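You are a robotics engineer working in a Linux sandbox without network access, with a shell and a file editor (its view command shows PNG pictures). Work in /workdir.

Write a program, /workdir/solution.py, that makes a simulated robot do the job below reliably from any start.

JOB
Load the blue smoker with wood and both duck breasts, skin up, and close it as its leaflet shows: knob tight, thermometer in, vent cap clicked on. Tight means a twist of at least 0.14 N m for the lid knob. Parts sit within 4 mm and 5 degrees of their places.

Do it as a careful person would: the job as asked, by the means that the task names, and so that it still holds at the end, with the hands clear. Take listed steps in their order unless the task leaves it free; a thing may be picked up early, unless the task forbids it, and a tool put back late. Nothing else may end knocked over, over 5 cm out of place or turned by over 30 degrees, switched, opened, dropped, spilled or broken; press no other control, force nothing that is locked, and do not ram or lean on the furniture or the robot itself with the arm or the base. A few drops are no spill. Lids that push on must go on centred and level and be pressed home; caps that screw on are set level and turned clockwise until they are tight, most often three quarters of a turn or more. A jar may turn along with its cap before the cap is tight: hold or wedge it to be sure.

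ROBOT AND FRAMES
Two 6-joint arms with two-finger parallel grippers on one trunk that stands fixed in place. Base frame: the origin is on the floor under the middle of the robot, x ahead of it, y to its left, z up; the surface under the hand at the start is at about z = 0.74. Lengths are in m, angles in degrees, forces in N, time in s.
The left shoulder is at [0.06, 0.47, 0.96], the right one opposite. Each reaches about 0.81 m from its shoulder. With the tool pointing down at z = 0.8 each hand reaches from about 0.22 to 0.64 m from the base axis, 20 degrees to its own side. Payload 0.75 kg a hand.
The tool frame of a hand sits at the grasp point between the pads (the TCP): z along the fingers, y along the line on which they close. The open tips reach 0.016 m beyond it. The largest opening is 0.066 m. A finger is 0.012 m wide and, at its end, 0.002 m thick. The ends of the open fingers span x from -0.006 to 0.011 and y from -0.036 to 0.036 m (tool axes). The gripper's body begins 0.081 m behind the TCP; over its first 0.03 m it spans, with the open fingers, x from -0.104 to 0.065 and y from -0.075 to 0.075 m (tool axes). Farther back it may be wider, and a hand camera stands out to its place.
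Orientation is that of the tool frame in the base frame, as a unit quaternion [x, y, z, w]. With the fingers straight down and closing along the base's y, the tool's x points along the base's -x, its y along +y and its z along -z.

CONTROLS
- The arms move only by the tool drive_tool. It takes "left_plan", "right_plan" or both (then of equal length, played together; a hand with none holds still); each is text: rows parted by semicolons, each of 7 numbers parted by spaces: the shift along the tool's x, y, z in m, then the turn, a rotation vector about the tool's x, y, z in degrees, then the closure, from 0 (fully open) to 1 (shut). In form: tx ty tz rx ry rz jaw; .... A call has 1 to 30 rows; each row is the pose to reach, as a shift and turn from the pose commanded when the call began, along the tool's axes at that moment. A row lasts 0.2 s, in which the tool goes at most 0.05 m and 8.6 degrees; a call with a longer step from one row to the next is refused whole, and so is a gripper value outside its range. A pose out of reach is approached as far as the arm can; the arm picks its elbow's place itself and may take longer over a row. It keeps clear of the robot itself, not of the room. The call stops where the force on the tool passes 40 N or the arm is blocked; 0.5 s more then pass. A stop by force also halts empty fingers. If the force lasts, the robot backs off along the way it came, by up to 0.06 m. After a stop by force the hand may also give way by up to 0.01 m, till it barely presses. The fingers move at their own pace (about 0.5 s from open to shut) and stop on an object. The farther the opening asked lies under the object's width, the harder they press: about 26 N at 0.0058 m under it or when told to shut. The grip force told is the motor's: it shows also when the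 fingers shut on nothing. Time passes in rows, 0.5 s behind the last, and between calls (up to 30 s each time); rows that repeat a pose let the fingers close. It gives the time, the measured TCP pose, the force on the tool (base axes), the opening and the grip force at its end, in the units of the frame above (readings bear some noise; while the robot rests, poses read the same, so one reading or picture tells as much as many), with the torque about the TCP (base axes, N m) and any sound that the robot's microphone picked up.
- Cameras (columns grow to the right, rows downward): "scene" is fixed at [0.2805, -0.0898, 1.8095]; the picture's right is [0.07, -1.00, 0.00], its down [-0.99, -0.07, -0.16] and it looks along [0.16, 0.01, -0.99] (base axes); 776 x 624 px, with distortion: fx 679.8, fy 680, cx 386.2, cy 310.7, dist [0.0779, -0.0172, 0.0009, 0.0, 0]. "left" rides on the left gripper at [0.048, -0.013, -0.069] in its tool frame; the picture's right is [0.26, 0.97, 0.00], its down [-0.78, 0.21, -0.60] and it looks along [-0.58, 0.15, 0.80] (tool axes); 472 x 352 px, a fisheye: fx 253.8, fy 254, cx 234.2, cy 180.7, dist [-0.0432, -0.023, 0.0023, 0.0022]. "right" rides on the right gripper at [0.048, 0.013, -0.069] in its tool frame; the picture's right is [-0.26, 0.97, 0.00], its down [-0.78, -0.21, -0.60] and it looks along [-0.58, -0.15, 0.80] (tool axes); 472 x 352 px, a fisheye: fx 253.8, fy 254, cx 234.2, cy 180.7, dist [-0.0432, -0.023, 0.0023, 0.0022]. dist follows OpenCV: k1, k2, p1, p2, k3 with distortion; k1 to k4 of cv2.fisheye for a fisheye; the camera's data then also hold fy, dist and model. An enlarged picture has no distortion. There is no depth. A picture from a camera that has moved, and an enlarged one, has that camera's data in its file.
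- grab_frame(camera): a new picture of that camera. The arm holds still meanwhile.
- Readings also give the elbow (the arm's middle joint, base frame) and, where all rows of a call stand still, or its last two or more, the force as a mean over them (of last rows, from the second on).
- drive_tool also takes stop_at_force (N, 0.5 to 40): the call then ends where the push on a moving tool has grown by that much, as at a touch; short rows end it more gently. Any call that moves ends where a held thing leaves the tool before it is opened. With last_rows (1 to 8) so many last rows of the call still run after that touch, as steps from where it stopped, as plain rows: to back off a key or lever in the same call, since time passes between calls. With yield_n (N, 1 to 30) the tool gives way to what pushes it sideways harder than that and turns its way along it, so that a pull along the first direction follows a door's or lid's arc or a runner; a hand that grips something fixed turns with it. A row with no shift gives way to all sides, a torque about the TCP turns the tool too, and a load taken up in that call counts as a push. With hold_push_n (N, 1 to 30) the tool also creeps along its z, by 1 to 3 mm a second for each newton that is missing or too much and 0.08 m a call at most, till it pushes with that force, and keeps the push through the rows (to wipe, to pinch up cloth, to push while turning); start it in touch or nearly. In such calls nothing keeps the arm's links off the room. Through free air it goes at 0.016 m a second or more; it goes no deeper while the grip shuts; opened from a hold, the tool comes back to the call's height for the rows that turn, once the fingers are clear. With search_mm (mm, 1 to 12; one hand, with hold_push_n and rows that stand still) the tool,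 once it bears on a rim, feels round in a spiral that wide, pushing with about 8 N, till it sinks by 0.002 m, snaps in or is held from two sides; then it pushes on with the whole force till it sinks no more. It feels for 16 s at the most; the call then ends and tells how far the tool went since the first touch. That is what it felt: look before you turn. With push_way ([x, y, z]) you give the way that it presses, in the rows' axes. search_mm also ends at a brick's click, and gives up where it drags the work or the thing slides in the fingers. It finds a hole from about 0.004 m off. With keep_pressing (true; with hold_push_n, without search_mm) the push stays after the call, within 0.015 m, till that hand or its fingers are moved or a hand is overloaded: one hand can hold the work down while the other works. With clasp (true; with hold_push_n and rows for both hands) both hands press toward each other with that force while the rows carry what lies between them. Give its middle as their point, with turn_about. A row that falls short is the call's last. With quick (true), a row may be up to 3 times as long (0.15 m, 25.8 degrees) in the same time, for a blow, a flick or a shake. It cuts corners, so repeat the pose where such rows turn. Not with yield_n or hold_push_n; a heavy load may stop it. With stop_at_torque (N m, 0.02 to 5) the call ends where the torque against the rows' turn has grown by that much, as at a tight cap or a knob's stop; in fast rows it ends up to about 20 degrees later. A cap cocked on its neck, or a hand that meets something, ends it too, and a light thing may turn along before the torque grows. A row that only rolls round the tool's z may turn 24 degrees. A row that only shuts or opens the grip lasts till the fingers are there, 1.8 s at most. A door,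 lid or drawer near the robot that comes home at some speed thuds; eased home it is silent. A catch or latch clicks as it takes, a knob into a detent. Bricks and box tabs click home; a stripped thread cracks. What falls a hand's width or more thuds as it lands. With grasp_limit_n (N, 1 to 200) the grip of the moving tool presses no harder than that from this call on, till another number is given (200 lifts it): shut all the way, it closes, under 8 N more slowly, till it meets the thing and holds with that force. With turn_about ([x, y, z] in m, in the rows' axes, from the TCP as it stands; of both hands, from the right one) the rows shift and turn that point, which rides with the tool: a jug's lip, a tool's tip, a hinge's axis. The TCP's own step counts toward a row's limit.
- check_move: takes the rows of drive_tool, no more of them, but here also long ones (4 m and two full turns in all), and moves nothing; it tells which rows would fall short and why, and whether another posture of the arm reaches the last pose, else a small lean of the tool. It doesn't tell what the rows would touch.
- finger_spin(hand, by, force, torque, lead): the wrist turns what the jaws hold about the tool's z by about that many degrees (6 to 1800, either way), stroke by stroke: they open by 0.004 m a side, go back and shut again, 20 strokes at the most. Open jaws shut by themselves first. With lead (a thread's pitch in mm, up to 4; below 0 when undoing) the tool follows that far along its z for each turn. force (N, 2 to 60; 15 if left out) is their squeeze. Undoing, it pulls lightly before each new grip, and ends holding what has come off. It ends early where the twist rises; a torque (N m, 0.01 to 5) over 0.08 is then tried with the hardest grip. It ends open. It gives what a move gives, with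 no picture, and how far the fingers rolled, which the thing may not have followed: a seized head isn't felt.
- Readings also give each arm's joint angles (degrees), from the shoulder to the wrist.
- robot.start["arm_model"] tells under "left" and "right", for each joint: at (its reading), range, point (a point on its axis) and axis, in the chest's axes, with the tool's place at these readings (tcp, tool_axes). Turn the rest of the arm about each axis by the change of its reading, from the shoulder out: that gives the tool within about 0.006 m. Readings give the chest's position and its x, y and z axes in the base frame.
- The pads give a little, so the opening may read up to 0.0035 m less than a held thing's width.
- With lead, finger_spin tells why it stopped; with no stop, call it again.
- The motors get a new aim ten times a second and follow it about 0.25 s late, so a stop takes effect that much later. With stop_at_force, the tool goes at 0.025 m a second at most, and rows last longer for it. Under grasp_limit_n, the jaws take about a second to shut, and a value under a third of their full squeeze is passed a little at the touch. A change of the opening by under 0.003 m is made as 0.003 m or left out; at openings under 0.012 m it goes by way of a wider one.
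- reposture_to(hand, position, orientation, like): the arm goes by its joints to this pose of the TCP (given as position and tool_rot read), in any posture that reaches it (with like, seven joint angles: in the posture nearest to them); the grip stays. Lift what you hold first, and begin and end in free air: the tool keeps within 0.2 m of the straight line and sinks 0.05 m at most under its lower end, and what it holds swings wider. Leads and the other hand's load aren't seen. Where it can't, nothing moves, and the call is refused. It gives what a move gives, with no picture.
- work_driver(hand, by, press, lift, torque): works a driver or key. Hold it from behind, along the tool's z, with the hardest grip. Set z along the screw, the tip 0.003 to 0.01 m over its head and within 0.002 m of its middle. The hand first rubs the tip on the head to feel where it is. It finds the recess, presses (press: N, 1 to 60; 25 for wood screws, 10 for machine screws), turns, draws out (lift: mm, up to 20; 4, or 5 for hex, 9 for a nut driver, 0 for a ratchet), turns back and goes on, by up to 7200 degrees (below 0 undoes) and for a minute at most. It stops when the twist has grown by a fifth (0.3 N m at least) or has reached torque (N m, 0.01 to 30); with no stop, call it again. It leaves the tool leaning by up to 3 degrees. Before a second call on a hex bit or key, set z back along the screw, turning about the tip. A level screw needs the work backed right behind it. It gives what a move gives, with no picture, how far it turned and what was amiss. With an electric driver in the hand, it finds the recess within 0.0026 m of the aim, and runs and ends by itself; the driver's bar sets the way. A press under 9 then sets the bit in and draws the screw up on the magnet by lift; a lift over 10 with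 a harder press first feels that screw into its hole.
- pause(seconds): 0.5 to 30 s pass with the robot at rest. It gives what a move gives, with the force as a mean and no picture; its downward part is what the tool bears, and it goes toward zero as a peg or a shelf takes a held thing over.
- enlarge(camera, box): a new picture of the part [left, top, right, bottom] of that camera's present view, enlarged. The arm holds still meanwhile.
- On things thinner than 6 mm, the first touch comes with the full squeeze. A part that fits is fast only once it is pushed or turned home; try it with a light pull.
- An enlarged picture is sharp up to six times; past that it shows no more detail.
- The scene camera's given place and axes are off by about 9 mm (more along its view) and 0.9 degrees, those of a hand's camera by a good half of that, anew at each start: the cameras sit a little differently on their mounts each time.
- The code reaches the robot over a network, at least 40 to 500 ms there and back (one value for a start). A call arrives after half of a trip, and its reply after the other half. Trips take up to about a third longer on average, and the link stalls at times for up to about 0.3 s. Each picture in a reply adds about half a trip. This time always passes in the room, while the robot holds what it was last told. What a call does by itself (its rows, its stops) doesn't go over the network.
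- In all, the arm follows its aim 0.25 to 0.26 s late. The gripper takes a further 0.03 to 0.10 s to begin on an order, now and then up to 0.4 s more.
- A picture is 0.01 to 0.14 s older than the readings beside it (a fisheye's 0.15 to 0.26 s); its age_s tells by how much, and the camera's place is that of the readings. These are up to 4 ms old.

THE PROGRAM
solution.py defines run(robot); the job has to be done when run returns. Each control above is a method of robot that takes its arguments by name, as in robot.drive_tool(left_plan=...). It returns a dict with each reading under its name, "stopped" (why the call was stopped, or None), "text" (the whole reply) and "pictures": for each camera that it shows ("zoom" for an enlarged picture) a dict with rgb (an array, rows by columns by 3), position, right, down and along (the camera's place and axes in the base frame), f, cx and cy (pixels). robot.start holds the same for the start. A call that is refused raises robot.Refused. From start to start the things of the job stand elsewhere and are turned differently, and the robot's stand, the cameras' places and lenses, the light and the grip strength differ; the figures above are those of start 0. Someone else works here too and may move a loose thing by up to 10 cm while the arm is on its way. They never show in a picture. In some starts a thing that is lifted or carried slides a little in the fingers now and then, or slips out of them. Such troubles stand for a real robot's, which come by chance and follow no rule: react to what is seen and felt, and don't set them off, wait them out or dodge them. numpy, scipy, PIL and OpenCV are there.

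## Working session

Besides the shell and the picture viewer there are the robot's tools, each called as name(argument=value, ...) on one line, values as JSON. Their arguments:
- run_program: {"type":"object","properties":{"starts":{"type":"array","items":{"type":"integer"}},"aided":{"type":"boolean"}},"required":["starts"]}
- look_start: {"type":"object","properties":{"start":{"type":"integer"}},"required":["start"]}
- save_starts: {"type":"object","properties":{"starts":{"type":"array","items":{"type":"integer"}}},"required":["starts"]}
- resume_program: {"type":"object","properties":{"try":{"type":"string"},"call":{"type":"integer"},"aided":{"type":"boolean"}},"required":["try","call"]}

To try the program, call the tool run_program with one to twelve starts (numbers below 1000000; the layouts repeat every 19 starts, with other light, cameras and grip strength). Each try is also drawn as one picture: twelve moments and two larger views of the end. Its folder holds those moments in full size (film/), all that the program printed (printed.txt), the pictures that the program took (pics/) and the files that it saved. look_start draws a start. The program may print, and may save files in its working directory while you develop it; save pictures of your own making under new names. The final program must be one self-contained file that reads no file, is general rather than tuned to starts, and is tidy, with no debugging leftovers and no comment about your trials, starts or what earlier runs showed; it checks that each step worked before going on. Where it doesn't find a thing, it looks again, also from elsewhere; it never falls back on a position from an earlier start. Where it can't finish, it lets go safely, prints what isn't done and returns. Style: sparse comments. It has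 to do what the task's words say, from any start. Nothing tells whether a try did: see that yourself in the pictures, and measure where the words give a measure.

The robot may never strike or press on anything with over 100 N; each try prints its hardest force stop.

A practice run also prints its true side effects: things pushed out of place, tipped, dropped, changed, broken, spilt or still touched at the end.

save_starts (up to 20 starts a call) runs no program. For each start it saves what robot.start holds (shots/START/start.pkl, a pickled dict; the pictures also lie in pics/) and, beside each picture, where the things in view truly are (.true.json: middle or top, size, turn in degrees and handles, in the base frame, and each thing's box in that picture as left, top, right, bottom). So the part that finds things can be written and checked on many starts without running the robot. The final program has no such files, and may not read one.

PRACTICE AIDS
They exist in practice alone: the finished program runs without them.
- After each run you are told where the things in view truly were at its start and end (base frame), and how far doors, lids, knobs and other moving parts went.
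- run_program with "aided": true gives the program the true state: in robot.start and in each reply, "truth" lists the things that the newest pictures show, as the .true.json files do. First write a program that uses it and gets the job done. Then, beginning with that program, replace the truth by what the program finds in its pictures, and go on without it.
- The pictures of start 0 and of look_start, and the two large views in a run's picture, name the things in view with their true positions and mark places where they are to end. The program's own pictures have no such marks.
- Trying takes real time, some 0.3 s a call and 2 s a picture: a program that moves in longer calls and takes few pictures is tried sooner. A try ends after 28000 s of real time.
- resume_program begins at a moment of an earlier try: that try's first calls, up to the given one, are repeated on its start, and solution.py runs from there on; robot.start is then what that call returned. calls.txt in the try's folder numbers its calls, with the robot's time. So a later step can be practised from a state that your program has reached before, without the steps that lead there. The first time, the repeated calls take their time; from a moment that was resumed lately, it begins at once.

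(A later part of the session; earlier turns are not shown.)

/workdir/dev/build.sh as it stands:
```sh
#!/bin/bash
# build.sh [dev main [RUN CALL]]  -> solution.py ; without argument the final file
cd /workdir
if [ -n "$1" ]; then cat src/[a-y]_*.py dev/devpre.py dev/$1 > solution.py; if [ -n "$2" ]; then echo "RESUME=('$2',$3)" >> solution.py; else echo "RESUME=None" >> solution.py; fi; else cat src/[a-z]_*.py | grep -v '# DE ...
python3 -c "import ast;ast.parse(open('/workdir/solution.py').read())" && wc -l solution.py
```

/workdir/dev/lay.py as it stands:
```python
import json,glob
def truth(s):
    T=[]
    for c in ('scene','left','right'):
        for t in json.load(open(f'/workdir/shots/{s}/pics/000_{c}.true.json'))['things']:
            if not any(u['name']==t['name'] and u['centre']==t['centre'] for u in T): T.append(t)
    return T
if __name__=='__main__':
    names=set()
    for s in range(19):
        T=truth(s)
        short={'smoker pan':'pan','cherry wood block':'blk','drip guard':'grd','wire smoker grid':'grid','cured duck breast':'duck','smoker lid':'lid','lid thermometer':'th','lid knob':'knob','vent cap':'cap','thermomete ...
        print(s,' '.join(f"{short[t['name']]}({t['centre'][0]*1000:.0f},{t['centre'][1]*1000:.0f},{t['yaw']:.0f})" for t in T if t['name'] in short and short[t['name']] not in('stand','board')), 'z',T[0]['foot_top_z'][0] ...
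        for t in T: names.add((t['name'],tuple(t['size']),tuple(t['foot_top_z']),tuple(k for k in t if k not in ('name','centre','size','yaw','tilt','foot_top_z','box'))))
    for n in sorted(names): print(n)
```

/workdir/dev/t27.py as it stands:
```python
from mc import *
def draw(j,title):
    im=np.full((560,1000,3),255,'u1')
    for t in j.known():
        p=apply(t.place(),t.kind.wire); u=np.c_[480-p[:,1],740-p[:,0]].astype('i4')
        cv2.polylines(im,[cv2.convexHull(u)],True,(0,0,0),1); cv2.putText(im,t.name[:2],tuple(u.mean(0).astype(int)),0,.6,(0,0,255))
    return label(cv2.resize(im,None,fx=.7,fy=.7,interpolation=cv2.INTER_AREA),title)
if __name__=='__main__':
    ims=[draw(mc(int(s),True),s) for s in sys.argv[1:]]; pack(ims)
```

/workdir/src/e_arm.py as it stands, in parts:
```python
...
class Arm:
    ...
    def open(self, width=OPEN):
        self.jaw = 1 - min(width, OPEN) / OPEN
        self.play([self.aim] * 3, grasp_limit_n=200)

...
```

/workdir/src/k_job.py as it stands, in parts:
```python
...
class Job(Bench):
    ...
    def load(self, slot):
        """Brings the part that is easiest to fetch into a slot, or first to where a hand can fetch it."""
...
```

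```bash
cd /workdir; cat src/k_job.py src/z_run.py
```

```text
# ---------------------------------------------------------------- making room

TURNS = {"block": (0, 180), "guard": (0, 180), "grid": (0, 180), "knob": range(0, 360, 45), "cap": range(0, 360, 45)}
RIGHTING, FLIPPING = 74, 115  # as far as a hand can tip over next to the table, or with a breast on end


def seats(slot, base, near=None):
    """The poses that fill a slot of a bearer at base, or only the one nearest to a pose."""
    sort, _, y, z = slot
    poses = [base @ flat(0, y, yaw, z) for yaw in TURNS.get(sort, (0,))]
    return poses if near is None else [min(poses, key=lambda T: norm(between(near, T)))]


def all_ways(kind, R, spot):
    return [kind.lying(rz(yaw) @ R, *spot[:3, 3]) for yaw in range(0, 360, 30)]


def righted(thing, T, spot):
    """The poses on a spot in which a thing tipped as at T is turned as far toward upright as a hand can."""
    if thing.sort == "duck":
        turns = [angle * T[:3, 1] for angle in (-FLIPPING, FLIPPING)]
    elif tilt_of(T) > 150:
        turns = [RIGHTING * T[:3, :3] @ rz(a)[:, 0] for a in range(0, 360, 45)]
    else:
        turns = [min(RIGHTING, tilt_of(T)) * unit(np.cross(T[:3, 2], EZ))]
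    return [U for vector in turns for U in all_ways(thing.kind, turn(vector) @ T[:3, :3], spot)]


class Bench(Hands):
    """The pan is too heavy to lift and too far off to load, so it is slid nearer through a cleared lane."""

    bench = home = None

    def choose_bench(self):
        pan = self.things["pan"].place()
        board, grid = (apply(thing.place(), thing.kind.wire)[:, 1] for thing in map(self.things.get, ("board", "grid")))
        start = pan[1, 3]
        y = min(np.clip(grid.max() + 86, 0, 25), board.min() - 84)
        if y - 45 < start < y + 7 and start > -130:
            y = start
        self.bench = flat(298, y, -90)

    def lane(self):
        (x, start), y = self.things["pan"].place()[:2, 3], self.bench[1, 3]
        return Body([box((x - 112, x + 112), (min(y - 80, start), max(y + 76, start + 1)), (TABLE, TABLE + 62)),
                     box((182, max(x, 415)), (y - 80, y + 76), (TABLE, TABLE + 62))]), np.eye(4)

    def delivery(self, thing, spot, layout):
        """What it will cost to bring a thing, or what it bears, from a spot into the smoker."""
        cost, smoker = 0, [(PLATFORM, np.eye(4)), (KINDS["pan"], self.bench)]
        for part in self.things.values():
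            slots = [slot for slot in SLOTS if slot[0] == part.sort]
            if slots and part.rides(thing):
                base = raised(self.bench, 55 * (slots[0][1] == "lid"))
                plan = plan_move(self.arms, part.sort, spot @ inv(thing.place()) @ part.place(),
                                 seats(slots[0], base)[:3], layout + smoker, smoker)
                cost += plan[0] if plan else np.inf
        return cost

    def spots(self, thing, layout, rather_not=()):
        """Free spots on the table near the robot with what they cost, the best first."""
        here, found = thing.place(), []
        yaws = {"guard": (0, -90, 90, 180), "stand": (-90,), "grid": (-90, 90)}.get(thing.sort, (yaw_of(here),))
        for x, y, yaw in itertools.product(range(215, 500 if is_tipped(here) else 440, 15), range(-500, 460, 15), yaws):
            spot = flat(x, y, yaw)
            outline = apply(spot, thing.kind.wire)
            cost = norm((spot - here)[:2, 3]) / 100 + abs(wrap(yaw - yaw_of(here))) / 90
            if outline[:, 0].min() > 200 and self.is_bare(outline):
                gap = min(body.gap_to(apply(inv(T), outline), 40) for body, T in layout)
                if gap > (8 if thing.sort == "guard" else 13):
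                    cost += sum(3 * (body.gap_to(apply(inv(T), outline), 40) < 22) for body, T in rather_not)
                    found.append((cost + ((40 - gap) / 14) ** 2, spot))
        return sorted(found, key=lambda item: item[0])

    def hurdle(self, thing, spot, layout):
        """How high a thing has to be lifted on the straight way to a spot."""
        here = thing.place()
        foot = thing.kind.middle + patch(0, 0, 0, *thing.kind.size[:2] / 2 + 8)
        ends = [apply(T, foot) for T in (here, spot)]
        way = np.linspace(*ends, int(norm(spot[:2, 3] - here[:2, 3]) / 12) + 2)[1:].reshape(-1, 3)
        return max(0, heights(way[way[:, 0] > 185], layout).max() - thing.kind.lowest(here))

    def plan_aside(self, thing, keep_free, movable=(), reserve=False):
        """The best plan to set a thing aside so that it can be fetched later, or None."""
        layout, best, limit = self.layout(thing, *movable), None, 40
        loose = [(other.kind, other.place()) for other in movable
                 if clearance(other.kind, other.place(), keep_free) > 12]
        spots = self.spots(thing, layout + keep_free, loose)
        if is_tipped(thing.place()):
            return self.plan_righting(thing, [spot for _, spot in spots[::5]], layout)
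        for cost, spot in spots:
            if cost < limit:
                cost += self.hurdle(thing, spot, layout) / 4
            if cost < limit and clearance(thing.kind, spot, layout + keep_free) > 8:
                start = None if reserve else thing.place()
                plan = plan_move(self.arms, thing.sort, start, [spot], layout, layout, limit - cost)
                total = cost + plan[0] + self.delivery(thing, spot, layout) if plan else np.inf
                if total < limit:
                    best, limit = plan, total - 1.5
        return best

    def plan_righting(self, thing, spots, layout):
        """A plan that turns a tipped thing toward upright, or else lays it so that this can be done next."""
        def plan(start, goals):
            return plan_move(self.arms, thing.sort, start, goals, layout, layout, 25)

        T = thing.place()
        direct = thing.sort == "thermometer" and tilt_of(T) < 150  # it can only stand in the lid
        grommet = all_ways(thing.kind, np.eye(3), self.bench @ flat(0, GROMMET, 0, 69))
        plans = [plan(T, righted(thing, T, spot)) for spot in spots[:30] if not direct]
        if any(plans):
            return min(filter(None, plans), key=lambda option: option[0])
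        for spot in spots:
            poses = all_ways(thing.kind, T[:3, :3], spot)
            if plan(T, poses):
                best = plan(T, [U for U in poses if plan(U, grommet if direct else righted(thing, U, spot))])
                if best:
                    return best
        return None

    def clear_lane(self):
        """Takes the next thing out of the pan's way; tells whether there was one."""
        pan, guard, grid = (self.things[name] for name in ("pan", "guard", "grid"))
        small = [thing for thing in self.known() if not thing.parent and not thing.slot
                 and thing.kind.size.max() < (120 if thing.place()[2, 3] < TABLE + 4 else 100)]
        keep_free = [self.lane()]
        in_lane = [thing for thing in small + [grid, guard] if not thing.parent
                   and clearance(thing.kind, thing.place(), keep_free) < (-3 if thing is grid else 10)]
        if guard in in_lane:
            plan = self.plan_aside(guard, keep_free, small, True)
            if plan:
                keep_free.append((guard.kind, plan[3]))
        for thing in small + in_lane:
            if thing in in_lane or clearance(thing.kind, thing.place(), keep_free) < 10:
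                plan = self.plan_aside(thing, keep_free[:1] if thing is guard else keep_free)
                if thing is guard and thing.place()[0, 3] > 500 and (not plan or plan[0] > 9):
                    self.drag(thing, BAR_ENDS, nudge(thing.place(), np.r_[-130, np.zeros(5)]))
                elif plan:
                    self.set_aside(thing, plan)
                elif not self.explored:
                    self.explore()
                else:
                    raise Trouble(f"there is no room for the {thing.sort}")
                return True
        for thing in small:
            if not is_tipped(thing.place()) and self.delivery(thing, thing.place(), self.layout(thing, pan)) == np.inf:
                plan = self.plan_aside(thing, keep_free)
                if plan:
                    self.set_aside(thing, plan)
                    return True
        return False

    def fetch_pan(self):
        """Does the next step of bringing the pan to where the hands can load it; tells whether there was one."""
        pan = self.things["pan"]
        (x, y), far = pan.place()[:2, 3], pan.place()[0, 3] > 450
        if far or self.bench is None:
            self.choose_bench()
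        goal = self.bench
        if x < goal[0, 3] + 20 and abs(y - goal[1, 3]) < 25 and abs(wrap(yaw_of(pan.place()) + 90)) < 15:
            return False
        if not self.clear_lane():
            if abs(y - goal[1, 3]) > (7 if far else 20):
                board, slant = self.things["board"], 0.15 * abs(y - goal[1, 3])
                nearest = min(x, apply(board.place(), board.kind.wire)[:, 0].max() + 118) if far else goal[0, 3]
                self.drag(pan, LONG_WALLS, flat(np.clip(nearest, x - slant, x + slant), goal[1, 3], -90))
            else:
                self.drag(pan, SHORT_WALLS[52 if self.things["grid"].slot else 42], goal)
        return True

    def stand_is_home(self, shift, spin):
        if self.home is None:
            return True
        miss = between(self.things["stand"].place(), self.home)
        return norm(miss[:2]) < shift and abs(miss[5]) < spin

    def return_stand(self):
        """Carries the stand round the smoker toward where it stood, or shoves it the last bit that no grip allows."""
        stand, pan = self.things["stand"], self.things["pan"]
        here, layout, home = stand.place(), self.layout(stand), self.home
        yaw = yaw_of(home) + np.clip(wrap(yaw_of(pan.place()) - yaw_of(home), 180), -22, 22)
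        shifts = itertools.product(range(-60, 120, 4), range(-160, 161, 20))
        for shift in sorted(shifts, key=lambda shift: np.hypot(shift[0], 3 * shift[1])):
            spot = flat(*home[:2, 3] + shift, yaw)
            way = between(here, spot)
            if clearance(stand.kind, spot, layout) < 2 or norm(way) < 10:
                continue
            if -75 < way[0] < -8 and abs(way[1]) < 11 and abs(way[5]) < 12:
                return self.shove(stand, BEHIND, spot)
            if stand.kind.gap(spot, pan.kind, pan.place(), 50) > 47:
                plan = plan_move(self.arms, "stand", here, [spot], layout, layout, 8)
                if plan:
                    side = pan.place()[1, 3] + np.clip(here[1, 3] - pan.place()[1, 3], -140, 140)
                    return self.set_aside(stand, plan, [(T[0, 3], side) for T in (here, spot)])
        raise Trouble("no hand can bring the stand back")

    def move_aside(self, things):
        for thing in things:
            plan = self.plan_aside(thing, [])
            if plan:
                return self.set_aside(thing, plan)
        raise Trouble(f"no hand can bring the {things[0].sort}")

    def free_hand(self, arm):
        """Puts down what a hand still holds: where it was, on a free spot or else right below."""
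        thing = arm.held
        if thing:
            with suppress(Trouble):
                self.grip(arm, thing)
                self.put(arm, *thing.origin)
        if arm.held:
            with suppress(Trouble):
                self.grip(arm, thing)
                layout = self.layout(thing)
                for _, spot in self.spots(thing, layout):
                    T = spot @ arm.hold.T
                    if strain(arm, T) + crowding(T, arm.hold.release, thing.kind, spot, layout) < 6:
                        self.put(arm, None, spot)
                        break
        if arm.held:
            with suppress(Trouble):
                while arm.width > arm.hold.least and arm.creep(raised(arm.place(), -8), learn=False)[2] > -5:
                    pass
            self.mislay(thing)
            arm.held = None
        if arm.jaw == 1:
            arm.open(max(arm.width + 7, arm.hold.release))


# ---------------------------------------------------------------- the job

class Job(Bench):
    tight = snapped = False
    latest, twists, returns = None, 0, 0

    def open_slots(self):
        return [slot for slot in SLOTS if all(thing.slot != slot for thing in self.things.values())]

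    def strays(self):
        """The things that lie in or on the smoker but not in their places."""
        pan = self.things["pan"]
        return [thing for thing in self.known() if not thing.slot and thing is not pan
                and (abs(apply(inv(pan.place()) @ thing.place(), thing.kind.middle)) < pan.kind.high + 200 * EZ).all()]

    def load(self, slot):
        """Brings the part that is easiest to fetch into a slot, or first to where a hand can fetch it."""
        bearer = self.things[slot[1]]
        strays, plans = self.strays(), []
        parts = [thing for thing in strays or self.known() if thing.sort == slot[0] and not thing.slot]
        if strays:
            parts = sorted(parts, key=lambda thing: norm((thing.place() - seats(slot, bearer.place())[0])[:2, 3]))[:1]
        for thing in parts:
            goals = seats(slot, bearer.place(), thing.place() if thing.parent is bearer else None)
            if is_tipped(thing.place()):
                goals = [goals[0] @ pose(R=rz(a)) for a in range(0, 360, 30) if thing.sort == "thermometer"]
            layout, ribs = self.layout(thing), (RIBS, self.things["pan"].place())
            plan = plan_move(self.arms, thing.sort, thing.place(), goals, layout + [ribs], layout)
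            if plan:
                plans.append((plan, thing))
        if not parts and not strays:
            for thing in self.things.values():
                thing.sought = False
            raise Trouble(f"the {slot[0]} is nowhere to be seen")
        if not plans:
            stand = self.things["stand"]
            return self.move_aside([stand if thing.rides(stand) else thing for thing in parts or strays])
        (_, arm, hold, goal), thing = min(plans, key=lambda item: item[0][0])
        goal = inv(bearer.place()) @ goal
        self.grasp(arm, thing, hold)
        self.put(arm, bearer, goal)
        thing.slot, thing.tries, self.latest = slot, thing.tries + 1, thing.sort
        if thing.sort == "lid":  # it hides the pan, so it stands for the whole smoker from here on
            thing.rest(None, TABLE + slot[3], 1, 0.5)
            thing.kind = CLOSED
            bearer.attach(thing, flat(0, 0, 0, -slot[3]), [0.7, 0.7, 0.2, 0.1, 0.1, 0.4])

    def inspect(self):
        """Measures the parts last put in; one that is off its place has to be put in again."""
        root = self.things[self.things["pan"].blocks[-1]]
        parts = [thing for thing in self.known() if thing.sort == self.latest and thing.slot and thing is not root]
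        shot = self.zoom(apply(root.place(), root.kind.wire), 25)
        self.belief.blur(root.name, [1.5, 1.5, 0, 0, 0, 0.7])
        self.locate(shot, self.scene_camera, ["scene"], root, 0.3)
        for thing in [thing for thing in parts if self.in_view(shot, thing) > 0.3]:
            self.belief.blur(thing.name, [2, 2, 0, 0, 0, 1.5])
            seen = self.locate(shot, self.scene_camera, ["scene"], thing, min(0.4, thing.wanted()))
            T = self.belief[thing.name]
            shift, spin = np.hypot(T[0, 3], T[1, 3] - thing.slot[2]), abs(wrap(yaw_of(T), 180)) * (thing.sort not in ROUND)
            trace("INSPECT", thing.name, round(seen, 2), T[:3, 3], round(shift, 1), round(spin, 1)); audit(self, thing, thing.parent)  # DEV
            if not seen or shift > min(3.6, 2.3 + 0.3 * thing.tries) or spin > min(4.5, 2.9 + 0.4 * thing.tries):
                print(f"The {thing.sort} is {shift:.1f} mm and {spin:.1f} degrees off its place.")
                thing.slot = None
                if not seen:
                    thing.lose()
        keep(shot)  # DEV

    def tighten(self):
        """Runs the knob down in long strokes, then turns it on in small steps until the twist is enough."""
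        knob = self.things["knob"]
        knob.attach(knob.parent, flat(0, 0, 0, 42), [0.3, 0.3, 1.5, 0.2, 0.2, 1])
        arm, hold = plan_touch(self.arms, knob, KNOB_RIM, self.layout(knob))
        self.enclose(arm, knob, hold)
        arm.relax()
        for _ in range(9):
            arm.roll(-150 - arm.q[5], 20)
            self.grip(arm, knob)
            if not arm.roll(280, 10, stop_at_torque=0.1):
                trace("STROKE stop", arm.q[5], arm.twist())  # DEV
                self.grip(arm, knob)
                for _ in range(15):
                    arm.roll(1.5, 2)
                    trace("  twist", round(arm.q[5], 1), round(arm.twist(), 2))  # DEV
                    if arm.twist() > 0.3:
                        self.tight = True
                        break
            arm.open(hold.opening)
            if self.tight:
                knob.rest(knob.parent, 40, 0.3, 1)
                return self.rise(arm, 930)
        raise Trouble("the knob does not get tight")

    def snap(self):
        """Presses the cap home with the shut fingers."""
        cap = self.things["cap"]
        arm, hold = plan_touch(self.arms, cap, CAP_TOP, self.layout(cap))
        aim = self.approach(arm, cap, hold)
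        arm.shut(200)
        arm.go(aim(5), 8)
        arm.settle(aim(5))
        arm.creep(aim(), learn=False)
        arm.clicked = False
        for force in (10, 16, 23, 30):
            arm.press(force)
            self.snapped = arm.clicked
            if self.snapped:
                cap.rest(cap.parent, 40, 0.3, 1)
                return self.rise(arm, 930)
        raise Trouble("the cap does not click on")

    def square_dial(self):
        """Turns the thermometer in its grommet until its dial reads the right way round."""
        dial = self.things["thermometer"]
        arm, hold = plan_touch(self.arms, dial, DIAL_RIM, self.layout(dial))
        self.enclose(arm, dial, hold)
        angle = yaw_of(self.belief[dial.name])
        arm.roll(np.clip(arm.q[5], -150 - min(angle, 0), 150 - max(angle, 0)) - arm.q[5], 20)
        self.grip(arm, dial)
        arm.roll(angle, 5, stop_at_torque=0.2)
        arm.open(hold.opening)
        self.belief.value[dial.name] = self.belief[dial.name] @ pose(R=rz(-angle))
        self.rise(arm, 930)

    def step(self):
        """Looks at the table and does what is next; tells whether there was anything to do."""
        for arm in self.arms:
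            if not arm.calibrated:
                self.calibrate(arm)
        self.survey()
        if self.home is None and self.things["stand"].origin:
            self.home = self.things["stand"].origin[1]
        if self.latest:
            self.inspect()
        slots = self.open_slots()
        save_state(self, slots[:1])  # DEV
        if not self.things["lid"].slot and self.fetch_pan():
            return True
        if self.things["knob"].slot and not self.tight:
            self.tighten()
        elif self.things["cap"].slot and not self.snapped:
            self.snap()
        elif slots:
            self.load(slots[0])
        elif self.twists < 3 and abs(yaw_of(self.belief["thermometer"])) > 3.3:
            self.twists += 1
            self.square_dial()
        elif self.returns < 5 and not self.stand_is_home(45, 27):
            self.returns += 1
            self.return_stand()
        else:
            return False
        return True

    def left_to_do(self):
        return ([f"put in the {slot[0]}" for slot in self.open_slots()]
                + ["tighten the knob"] * (not self.tight) + ["click the cap on"] * (not self.snapped)
                + ["put the stand back"] * (not self.stand_is_home(50, 30)))


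def do_job(job):
    failures = 0
    for _ in range(80):
        try:
            if not job.step():
                break
            failures = 0
        except Exception as trouble:
            print(f"Setback: {trouble}.")
            trace("!!!", trouble, "" if isinstance(trouble, Trouble) else "BUG " + __import__("traceback").format_exc())  # DEV
            failures += 1
            for arm in job.arms:
                if arm.hold and not arm.parked:
                    arm.hold.cost += 1.5
                with suppress(Exception):
                    job.free_hand(arm)
            if failures > 5:
                break
    with suppress(Exception):
        job.park_arms()
    print("Not done: " + ", ".join(job.left_to_do()) + "." if job.left_to_do() else "The smoker is loaded and closed.")


def run(robot):
    do_job(Job(robot))
```

```bash
cd /workdir; dev/build.sh; grep -n "DEV\|trace(\|audit(" solution.py | head; awk 'length>120{print FILENAME": "FNR": "length}' solution.py; cat dev/mc2.py
```

```text
2246 solution.py
913:        rounds = 4 if np.trace(spread[:3, :3]) > 30 or np.trace(spread[3:, 3:]) > 12 else 2
1022:        if marks and np.trace((H @ self.belief.cov @ H.T)[3:, 3:]) > 3:
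solution.py: 912: 123
solution.py: 1078: 122
solution.py: 1079: 123
solution.py: 1387: 122
solution.py: 1549: 121
solution.py: 2127: 123
# targeted Monte Carlo: one sort is moved just before it is fetched into the smoker
from t27 import *
def stage(j,sort):
    for _ in range(45):
        if not j.fetch_pan():
            if j.open_slots()[0][0]==sort: return
            j.step()
def clone(j):
    return j.belief.save(),{n:dict(t.__dict__) for n,t in j.things.items()},list(j.out)
def back(j,c):
    j.belief.restore(c[0]); j.out=list(c[2])
    for n,t in j.things.items(): t.__dict__.update(c[1][n])
def run(st,n,only=None):
    r=R(); r.start=pickle.load(open(f'/workdir/shots/{st}/start.pkl','rb')); j=MC(r); seed_truth(j,truth(st)); j.out=[]
    j.edge=j.things['lid'].place()[1,3]+85; j.py=j.things['pan'].place()[1,3]; view(j); j.when=-1
    for a in j.arms: a.calibrated=True
    bad=[]
    for sort in ('grid','duck','lid','knob'):
        stage(j,sort); c=clone(j); res=''
        for k in range(n*(2 if sort=='duck' else 1)):
            if only and only!=(sort,k): continue
            back(j,c); j.rng=np.random.default_rng(st*100+k); j.n=0; j.when=1+(k%2 if sort=='duck' else 0); j.out=[]
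            try:
                for _ in range(12):
                    try: j.step()
                    except Trouble as e:
                        if str(e)!='moved': raise
                    if j.open_slots()[0][0]!=sort: res+=str(min(9,len(j.out))); break
                else: raise Trouble('loop')
            except Trouble as e:
                res+='X'; print('FAIL',st,sort,k,e,j.out,flush=True); bad.append(draw(j,f'{st} {sort} {k}'))
        back(j,c); j.when=-1; print(st,sort,res,flush=True)
    return bad
if __name__=='__main__':
    bad=sum((run(st,int(sys.argv[3])) for st in range(int(sys.argv[1]),int(sys.argv[2]))),[]); pickle.dump(bad,open(f'bad{sys.argv[1]}.pkl','wb'))
```

run_program(starts=[123,124,125,126])

```text
start 123: the program ran to its end; ended at 1527 s after 880 calls; force stops 0; side effects: none; picture: runs/043_start123/film.png
truly, at the start (base frame, m): smoker pan middle [0.587, 0.174, 0.771], turned -95.0 degrees; cherry wood block middle [0.433, -0.103, 0.748], turned 140.0 degrees; cherry wood block middle [0.326, 0.055, 0.748], turned 137.0 degrees; cherry wood block middle [0.339, -0.156, 0.748], turned -48.0 degrees; drip guard middle [0.582, -0.001, 0.758], turned -90.0 degrees; wire smoker grid middle [0.589, -0.149, 0.755], turned -91.0 degrees; cured duck breast middle [0.401, 0.362, 0.761], turned -106.0 degrees; cured duck breast middle [0.367, 0.222, 0.761], turned -102.0 degrees; smoker lid middle [0.605, 0.365, 0.766], turned -92.0 degrees; lid thermometer middle [0.431, 0.082, 0.772], turned -86.0 degrees; lid knob middle [0.287, -0.075, 0.754], turned -60.0 degrees; vent cap middle [0.434, 0.043, 0.788], turned 94.0 degrees; thermometer stand middle [0.432, 0.064, 0.76], turned -86.0 degrees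; narrow meat board middle [0.384, 0.292, 0.744], turned -104.0 degrees; smoked duck chunk middle [0.449, -0.274, 0.762], turned 99.0 degrees
truly, at the end (base frame, m): smoker pan middle [0.299, 0.0, 0.771], turned -90.0 degrees; smoker lid middle [0.3, 0.0, 0.821], turned -91.0 degrees; lid thermometer middle [0.383, -0.002, 0.835], turned -91.0 degrees; lid knob middle [0.3, 0.0, 0.849], turned 156.0 degrees; vent cap middle [0.23, 0.0, 0.844], turned 92.0 degrees
The smoker is loaded and closed.

start 124: the program ran to its end; ended at 1443 s after 859 calls; force stops 0; side effects: none; picture: runs/043_start124/film.png
truly, at the start (base frame, m): smoker pan middle [0.593, 0.182, 0.771], turned -91.0 degrees; cherry wood block middle [0.465, -0.001, 0.748], turned 74.0 degrees; cherry wood block middle [0.325, 0.206, 0.748], turned -179.0 degrees; cherry wood block middle [0.452, -0.198, 0.748], turned -40.0 degrees; drip guard middle [0.599, 0.024, 0.758], turned -93.0 degrees; wire smoker grid middle [0.62, -0.139, 0.755], turned -95.0 degrees; cured duck breast middle [0.438, 0.34, 0.761], turned -93.0 degrees; cured duck breast middle [0.435, 0.196, 0.761], turned -89.0 degrees; smoker lid middle [0.603, 0.366, 0.766], turned -92.0 degrees; lid thermometer middle [0.389, 0.066, 0.772], turned -104.0 degrees; lid knob middle [0.373, -0.228, 0.754], turned -172.0 degrees; vent cap middle [0.379, 0.027, 0.788], turned 76.0 degrees; thermometer stand middle [0.384, 0.048, 0.76], turned -104.0 degrees; smoked duck chunk middle [0.449, -0.274, 0.762], turned 99.0 degrees; narrow meat board middle [0.436, 0.268, 0.744], turned -91.0 degrees; smoked duck chunk middle [0.523, -0.274, 0.762], turned 90.0 degrees
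truly, at the end (base frame, m): smoker pan middle [0.3, 0.019, 0.771], turned -91.0 degrees; smoker lid middle [0.301, 0.019, 0.821], turned -91.0 degrees; lid thermometer middle [0.384, 0.018, 0.835], turned -91.0 degrees; lid knob middle [0.301, 0.019, 0.849], turned 92.0 degrees; vent cap middle [0.231, 0.02, 0.844], turned 89.0 degrees
Setback: the right hand bears on something.
The smoker is loaded and closed.

start 125: the program ran to its end; ended at 1339 s after 869 calls; force stops 0; side effects: none; picture: runs/043_start125/film.png
truly, at the start (base frame, m): smoker pan middle [0.596, 0.059, 0.771], turned -92.0 degrees; cherry wood block middle [0.312, 0.049, 0.748], turned -174.0 degrees; cherry wood block middle [0.28, 0.0, 0.748], turned -4.0 degrees; cherry wood block middle [0.35, -0.242, 0.748], turned 172.0 degrees; drip guard middle [0.576, -0.1, 0.758], turned -99.0 degrees; wire smoker grid middle [0.549, -0.265, 0.755], turned -90.0 degrees; cured duck breast middle [0.419, 0.246, 0.761], turned -95.0 degrees; cured duck breast middle [0.411, 0.102, 0.761], turned -91.0 degrees; smoker lid middle [0.595, 0.245, 0.766], turned -77.0 degrees; lid thermometer middle [0.427, -0.014, 0.772], turned -92.0 degrees; lid knob middle [0.296, -0.327, 0.754], turned 75.0 degrees; vent cap middle [0.426, -0.054, 0.788], turned 88.0 degrees; narrow meat board middle [0.415, 0.174, 0.744], turned -93.0 degrees; thermometer stand middle [0.427, -0.032, 0.76], turned -92.0 degrees; smoked duck chunk middle [0.449, -0.374, 0.762], turned 99.0 degrees; smoked duck chunk middle [0.523, -0.374, 0.762], turned 90.0 degrees
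truly, at the end (base frame, m): smoker pan middle [0.3, -0.055, 0.771], turned -90.0 degrees; smoker lid middle [0.3, -0.054, 0.821], turned -89.0 degrees; lid thermometer middle [0.383, -0.053, 0.835], turned -90.0 degrees; lid knob middle [0.3, -0.054, 0.849], turned -27.0 degrees; vent cap middle [0.23, -0.054, 0.844], turned 140.0 degrees
Setback: the fingers meet something beside the guard.
The block is 2.6 mm and 0.4 degrees off its place.
The block is 2.8 mm and 0.1 degrees off its place.
The smoker is loaded and closed.

start 126: the program ran to its end; ended at 1344 s after 848 calls; force stops 0; side effects: none; picture: runs/043_start126/film.png
truly, at the start (base frame, m): smoker pan middle [0.605, 0.167, 0.771], turned -89.0 degrees; cherry wood block middle [0.369, -0.054, 0.748], turned 169.0 degrees; cherry wood block middle [0.405, -0.194, 0.748], turned -90.0 degrees; cherry wood block middle [0.34, -0.269, 0.748], turned 113.0 degrees; drip guard middle [0.604, 0.016, 0.758], turned -91.0 degrees; wire smoker grid middle [0.615, -0.156, 0.755], turned -95.0 degrees; cured duck breast middle [0.382, 0.371, 0.761], turned -84.0 degrees; cured duck breast middle [0.403, 0.228, 0.761], turned -80.0 degrees; smoker lid middle [0.594, 0.33, 0.766], turned -84.0 degrees; lid thermometer middle [0.457, 0.04, 0.772], turned -93.0 degrees; lid knob middle [0.275, 0.119, 0.754], turned 153.0 degrees; vent cap middle [0.455, 0.0, 0.788], turned 87.0 degrees; narrow meat board middle [0.392, 0.3, 0.744], turned -82.0 degrees; thermometer stand middle [0.456, 0.022, 0.76], turned -93.0 degrees; smoked duck chunk middle [0.449, -0.274, 0.762], turned 99.0 degrees; smoked duck chunk middle [0.523, -0.274, 0.762], turned 90.0 degrees
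truly, at the end (base frame, m): smoker pan middle [0.296, 0.002, 0.771], turned -89.0 degrees; smoker lid middle [0.297, 0.001, 0.821], turned -90.0 degrees; lid thermometer middle [0.38, 0.002, 0.835], turned -90.0 degrees; lid knob middle [0.297, 0.001, 0.849], turned 58.0 degrees; vent cap middle [0.227, 0.001, 0.844], turned 88.0 degrees
The duck is 4.4 mm and 0.1 degrees off its place.
The smoker is loaded and closed.
```

View /workdir/runs/043_start123/film.png

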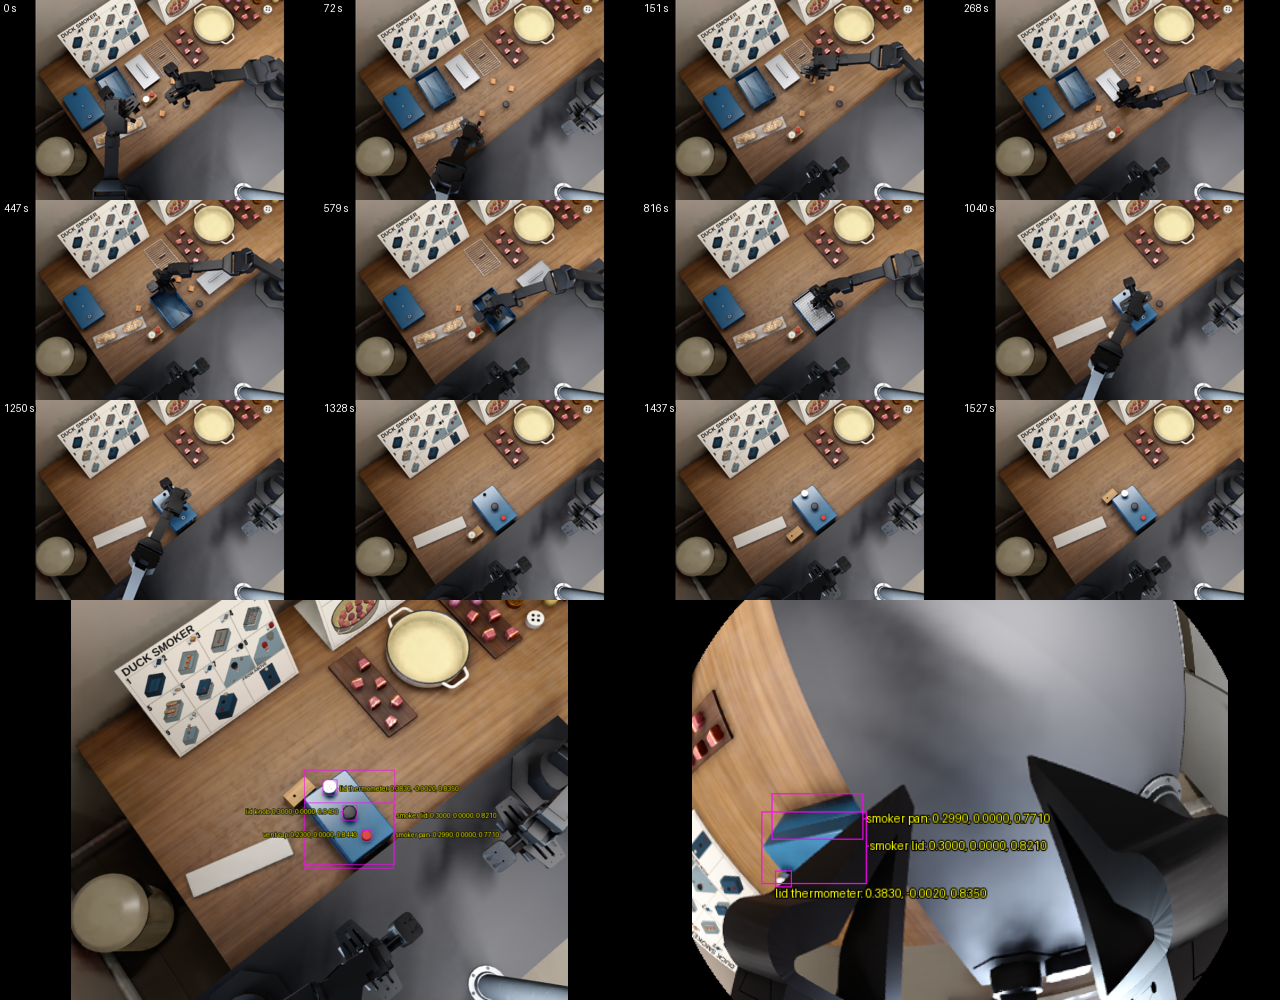

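```bash
cd /workdir; cp solution.py dev/fallback_043.py; ls runs/043_start123 runs/043_start123/film
```

```text
runs/043_start123:
calls.txt
film
film.png
pics
printed.txt
solution.py

runs/043_start123/film:
00_0s.png
01_72s.png
02_151s.png
03_268s.png
04_447s.png
05_579s.png
06_816s.png
07_1040s.png
08_1250s.png
09_1328s.png
10_1437s.png
11_1527s.png
```

```bash
cd /workdir; cd dev; cat t27.py mc.py dry.py; cat lib.py | head -60; python3 - <<'E'
import pickle,cv2,numpy as np
from lib import *
b=pickle.load(open('bad0.pkl','rb'))+pickle.load(open('bad10.pkl','rb'))
print(len(b), b[0].shape)
E
```

```text
from mc import *
def draw(j,title):
    im=np.full((560,1000,3),255,'u1')
    for t in j.known():
        p=apply(t.place(),t.kind.wire); u=np.c_[480-p[:,1],740-p[:,0]].astype('i4')
        cv2.polylines(im,[cv2.convexHull(u)],True,(0,0,0),1); cv2.putText(im,t.name[:2],tuple(u.mean(0).astype(int)),0,.6,(0,0,255))
    return label(cv2.resize(im,None,fx=.7,fy=.7,interpolation=cv2.INTER_AREA),title)
if __name__=='__main__':
    ims=[draw(mc(int(s),True),s) for s in sys.argv[1:]]; pack(ims)
# Monte Carlo of the planner with one thing moved by 50..100 mm at a random step
from dry import *
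import copy
class MC(Dry):
    n=0
    def event(s,t):
        s.n+=1
        if s.n!=s.when: return
        rng=s.rng
        if t.parent: t=t.parent
        if t.slot or (t.sort=='pan' and any(o.slot for o in s.things.values())): s.when+=1; return
        T=t.place(); lay=s.layout(t)
        for _ in range(300):
            d=rz(rng.uniform(0,360))[:2,0]*rng.uniform(50,100); U=flat(*(T[:2,3]+d),yaw_of(T)+rng.normal(0,3))
            o=apply(U,t.kind.wire)
            if U[0,3]<max(T[0,3]+20,500 if t.kind.size.max()<120 else 620) and U[0,3]<625 and o[:,0].min()>190 and s.is_bare(o) and clearance(t.kind,U,lay)>10 and clearance(t.kind,raised(U,-5),lay)>10:
                t.attach(None,U,[1]*6); s.out.append(f'**{t.name}>({U[0,3]:.0f},{U[1,3]:.0f})**'); raise Trouble('moved')
        s.when+=1
    def set_aside(s,t,plan,via=()): s.event(t); super().set_aside(t,plan)
    def drag(s,t,ch,goal): s.event(t); super().drag(t,ch,goal)
    def grasp(s,arm,t,hold): s.event(t); super().grasp(arm,t,hold)
    def survey(s): pass
    def inspect(s): pass
    def tighten(s): s.tight=True; plan_touch(s.arms,s.things['knob'],KNOB_RIM,s.layout(s.things['knob']))
    def snap(s): s.snapped=True; plan_touch(s.arms,s.things['cap'],CAP_TOP,s.layout(s.things['cap']))
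def save_state(*a): pass
import lib; lib.save_state=save_state
def mc(seed,verbose=False):
    rng=np.random.default_rng(seed); st=seed%57
    r=R(); r.start=pickle.load(open(f'/workdir/shots/{st}/start.pkl','rb')); j=MC(r); seed_truth(j,truth(st)); j.out=[]; t0=time.time()
    j.edge=j.things['lid'].place()[1,3]+85; j.py=j.things['pan'].place()[1,3]; view(j)
    j.rng=rng; j.when=int(rng.choice([1,2,3,4,5,6,7,8,1,2,3,4,9,10,11,12,13,14,15,16,17]))
    for a in j.arms: a.calibrated=True
    j.things['stand'].origin=1; j.home=j.things['stand'].place(); res='loop'
    for _ in range(45):
        try:
            if not j.step(): res='ok' if not j.left_to_do() else 'left %s'%j.left_to_do(); break
        except Trouble as e:
            if str(e)!='moved': res='!!! '+str(e); break
            if j.out[-1].startswith('**stand') and not any(o.startswith('stand>') for o in j.out): j.home=j.things['stand'].place()
    print(seed,st,'%.0fs'%(time.time()-t0),res,len(j.out),' '.join(j.out if verbose or res!='ok' else [o for o in j.out if '**' in o]).replace(', ',','),flush=True)
    return j
if __name__=='__main__':
    for seed in range(int(sys.argv[1]),int(sys.argv[2])): mc(seed)
# planner dry run on the 19 layouts
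from lib import *
from lay import truth
class Dry(Job):
    def is_bare(s,o): return o[:,1].max()<s.edge-10 and not ((o[:,0]>405)&(o[:,1]<s.py-375)).any() and s.room_at(o)>40
    def explore(s): s.explored=True; s.room[:]=100; s.out.append('EXPLORE')
    def shove(s,t,ch,goal): s.drag(t,[h for h in ch if h.point@(inv(t.place())@goal)[:3,3]<0],goal)
    def set_aside(s,t,plan,via=()):
        c,arm,hold,goal=plan; s.out.append(f"{t.name}>{arm.name[0]}{hold.note[:3]}({goal[0,3]:.0f},{goal[1,3]:.0f},{yaw_of(goal):.0f})c{c:.0f}"); t.attach(None,goal,[1]*6)
    def drag(s,t,ch,goal):
        p=plan_drag(s.arms,t,ch,goal,s.layout(t))
        if not p: raise Trouble('drag '+t.name)
        arm,hold,end=p; s.out.append(f"drag {t.name} {arm.name[0]}{hold.note[:3]}({end[0,3]:.0f},{end[1,3]:.0f})"); t.attach(None,end,[1]*6)
    def grasp(s,arm,t,hold): s.g=t,hold
    def put(s,arm,b,goal):
        t,hold=s.g; s.out.append(f"{t.name[:2]}:{arm.name[0]}{hold.note[1:]}{ik(arm.side,t.place()@hold.T)[2]:.0f}/{ik(arm.side,b.place()@goal@hold.T)[2]:.0f}"); t.attach(b,goal,[1]*6)
def view(j):
    for a in j.arms: a.q=ik(a.side,pose([20, a.side * 200, 1030], rz(-a.side * 90) @ DOWN))
    j.hide_arms(j.overview); j.room=np.where(TopView(j.overview,TABLE).free,100,20)
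def dry(st,shake=None):
    r=R(); r.start=pickle.load(open(f'/workdir/shots/{st}/start.pkl','rb')); j=Dry(r); seed_truth(j,truth(st)); j.out=[]; t0=time.time()
    j.edge=j.things['lid'].place()[1,3]+85; j.py=j.things['pan'].place()[1,3]; view(j)
    j.home=j.things['stand'].place()
    if shake: shake(j)
    try:
        for _ in range(16):
            if not j.fetch_pan(): break
        else: raise Trouble('loop')
        for _ in range(16):
            if j.open_slots(): j.load(j.open_slots()[0])
        for _ in range(5):
            if not j.stand_is_home(45,27): j.return_stand()
        j.out.append('home %s'%between(j.things['stand'].place(),j.home)[[0,1,5]].round())
    except Trouble as e: j.out.append('!!! '+str(e))
    print(st,'%.0fs'%(time.time()-t0),' '.join(j.out).replace(', ',','),flush=True)
if __name__=='__main__':
    for st in (map(int,sys.argv[1:]) if sys.argv[1:] else range(19)): dry(st)
import glob,pickle,sys,json
DBG=[]
for _f in sorted(glob.glob('/workdir/src/[a-y]_*.py')): exec(compile(open(_f).read(),_f,'exec'))
np.set_printoptions(precision=2,suppress=True,linewidth=170)
NAMES={'smoker pan':'pan','cherry wood block':'block','drip guard':'guard','wire smoker grid':'grid','cured duck breast':'duck','smoker lid':'lid','lid thermometer':'thermometer','lid knob':'knob','vent cap':'cap','thermometer stand':'stand','narrow meat board':'board'}
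def tpose(t): return flat(t['centre'][0]*1000,t['centre'][1]*1000,t['yaw'],t['foot_top_z'][0]*1000)
def readT(r,h): return pose(np.array(r[h+'_position'])*1000,Rotation.from_quat(r[h+'_tool_rot']).as_matrix())
def readq(r,h):
    side=1 if h=='left' else -1
    q=np.array(r[h+'_joint angles'])[[0,1,3,4,5,6]]*[-side,1,1,-side,1,-side]
    J=jacobian(side,q)/.04; e=between(fk(side,q),readT(r,h))/.04
    return q+np.linalg.solve(J.T@J+np.eye(6)/.035**2,J.T@e)
def show(shot,dbg=(),k=1,gamma=.65,mask=False,crop=0):
    im=(255*(shot.lens['rgb'][:,:,::-1]/255)**gamma).astype('u1')
    if mask: im[shot.free==0]=im[shot.free==0]//2+np.array([60,0,60],'u1')
    im=cv2.resize(im,None,fx=k,fy=k,interpolation=cv2.INTER_CUBIC if k>1 else cv2.INTER_AREA); U=[]
    for s,u,w in dbg:
        if s is not shot: continue
        U.append(u)
        for x,a in zip(u,w): cv2.circle(im,(int((x[0]+.5)*k*8-4),int((x[1]+.5)*k*8-4)),8,(0,255,0) if a>.3 else (0,0,255),-1,cv2.LINE_AA,3)
    if crop and U:
        U=np.vstack(U)*k; lo=np.maximum(0,U.min(0)-crop).astype(int); hi=(U.max(0)+crop).astype(int); im=im[lo[1]:hi[1],lo[0]:hi[0]]
    return im
def pack(ims,W=1500,out='/workdir/dev/v.png'):
    rows=[];cur=[]
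    for i in ims:
        if cur and sum(x.shape[1]+4 for x in cur)+i.shape[1]>W: rows.append(cur);cur=[]
        cur.append(i)
    rows.append(cur); o=[]
    for r in rows:
        H=max(x.shape[0] for x in r); o.append(np.hstack([np.pad(x,((0,H+4-x.shape[0]),(0,4),(0,0))) for x in r]))
    W=max(m.shape[1] for m in o); cv2.imwrite(out,np.vstack([np.pad(m,((0,0),(0,W-m.shape[1]),(0,0))) for m in o]))
def label(im,t):
    im=np.ascontiguousarray(im); cv2.putText(im,t,(3,13),0,.45,(0,0,0),3); cv2.putText(im,t,(3,13),0,.45,(0,255,255),1); return im
exec(open('/workdir/dev/devpre.py').read())
VERB=[0]; np.set_printoptions(precision=2)
def trace(*a):
    if VERB[0]: print(*a)
def keep(shot): pass
World.focus=None
class R: pass
def start_world(st,cls=None):
    r=R(); r.start=pickle.load(open(f'/workdir/shots/{st}/start.pkl','rb')); return (cls or World)(r)
16 (392, 700, 3)
```

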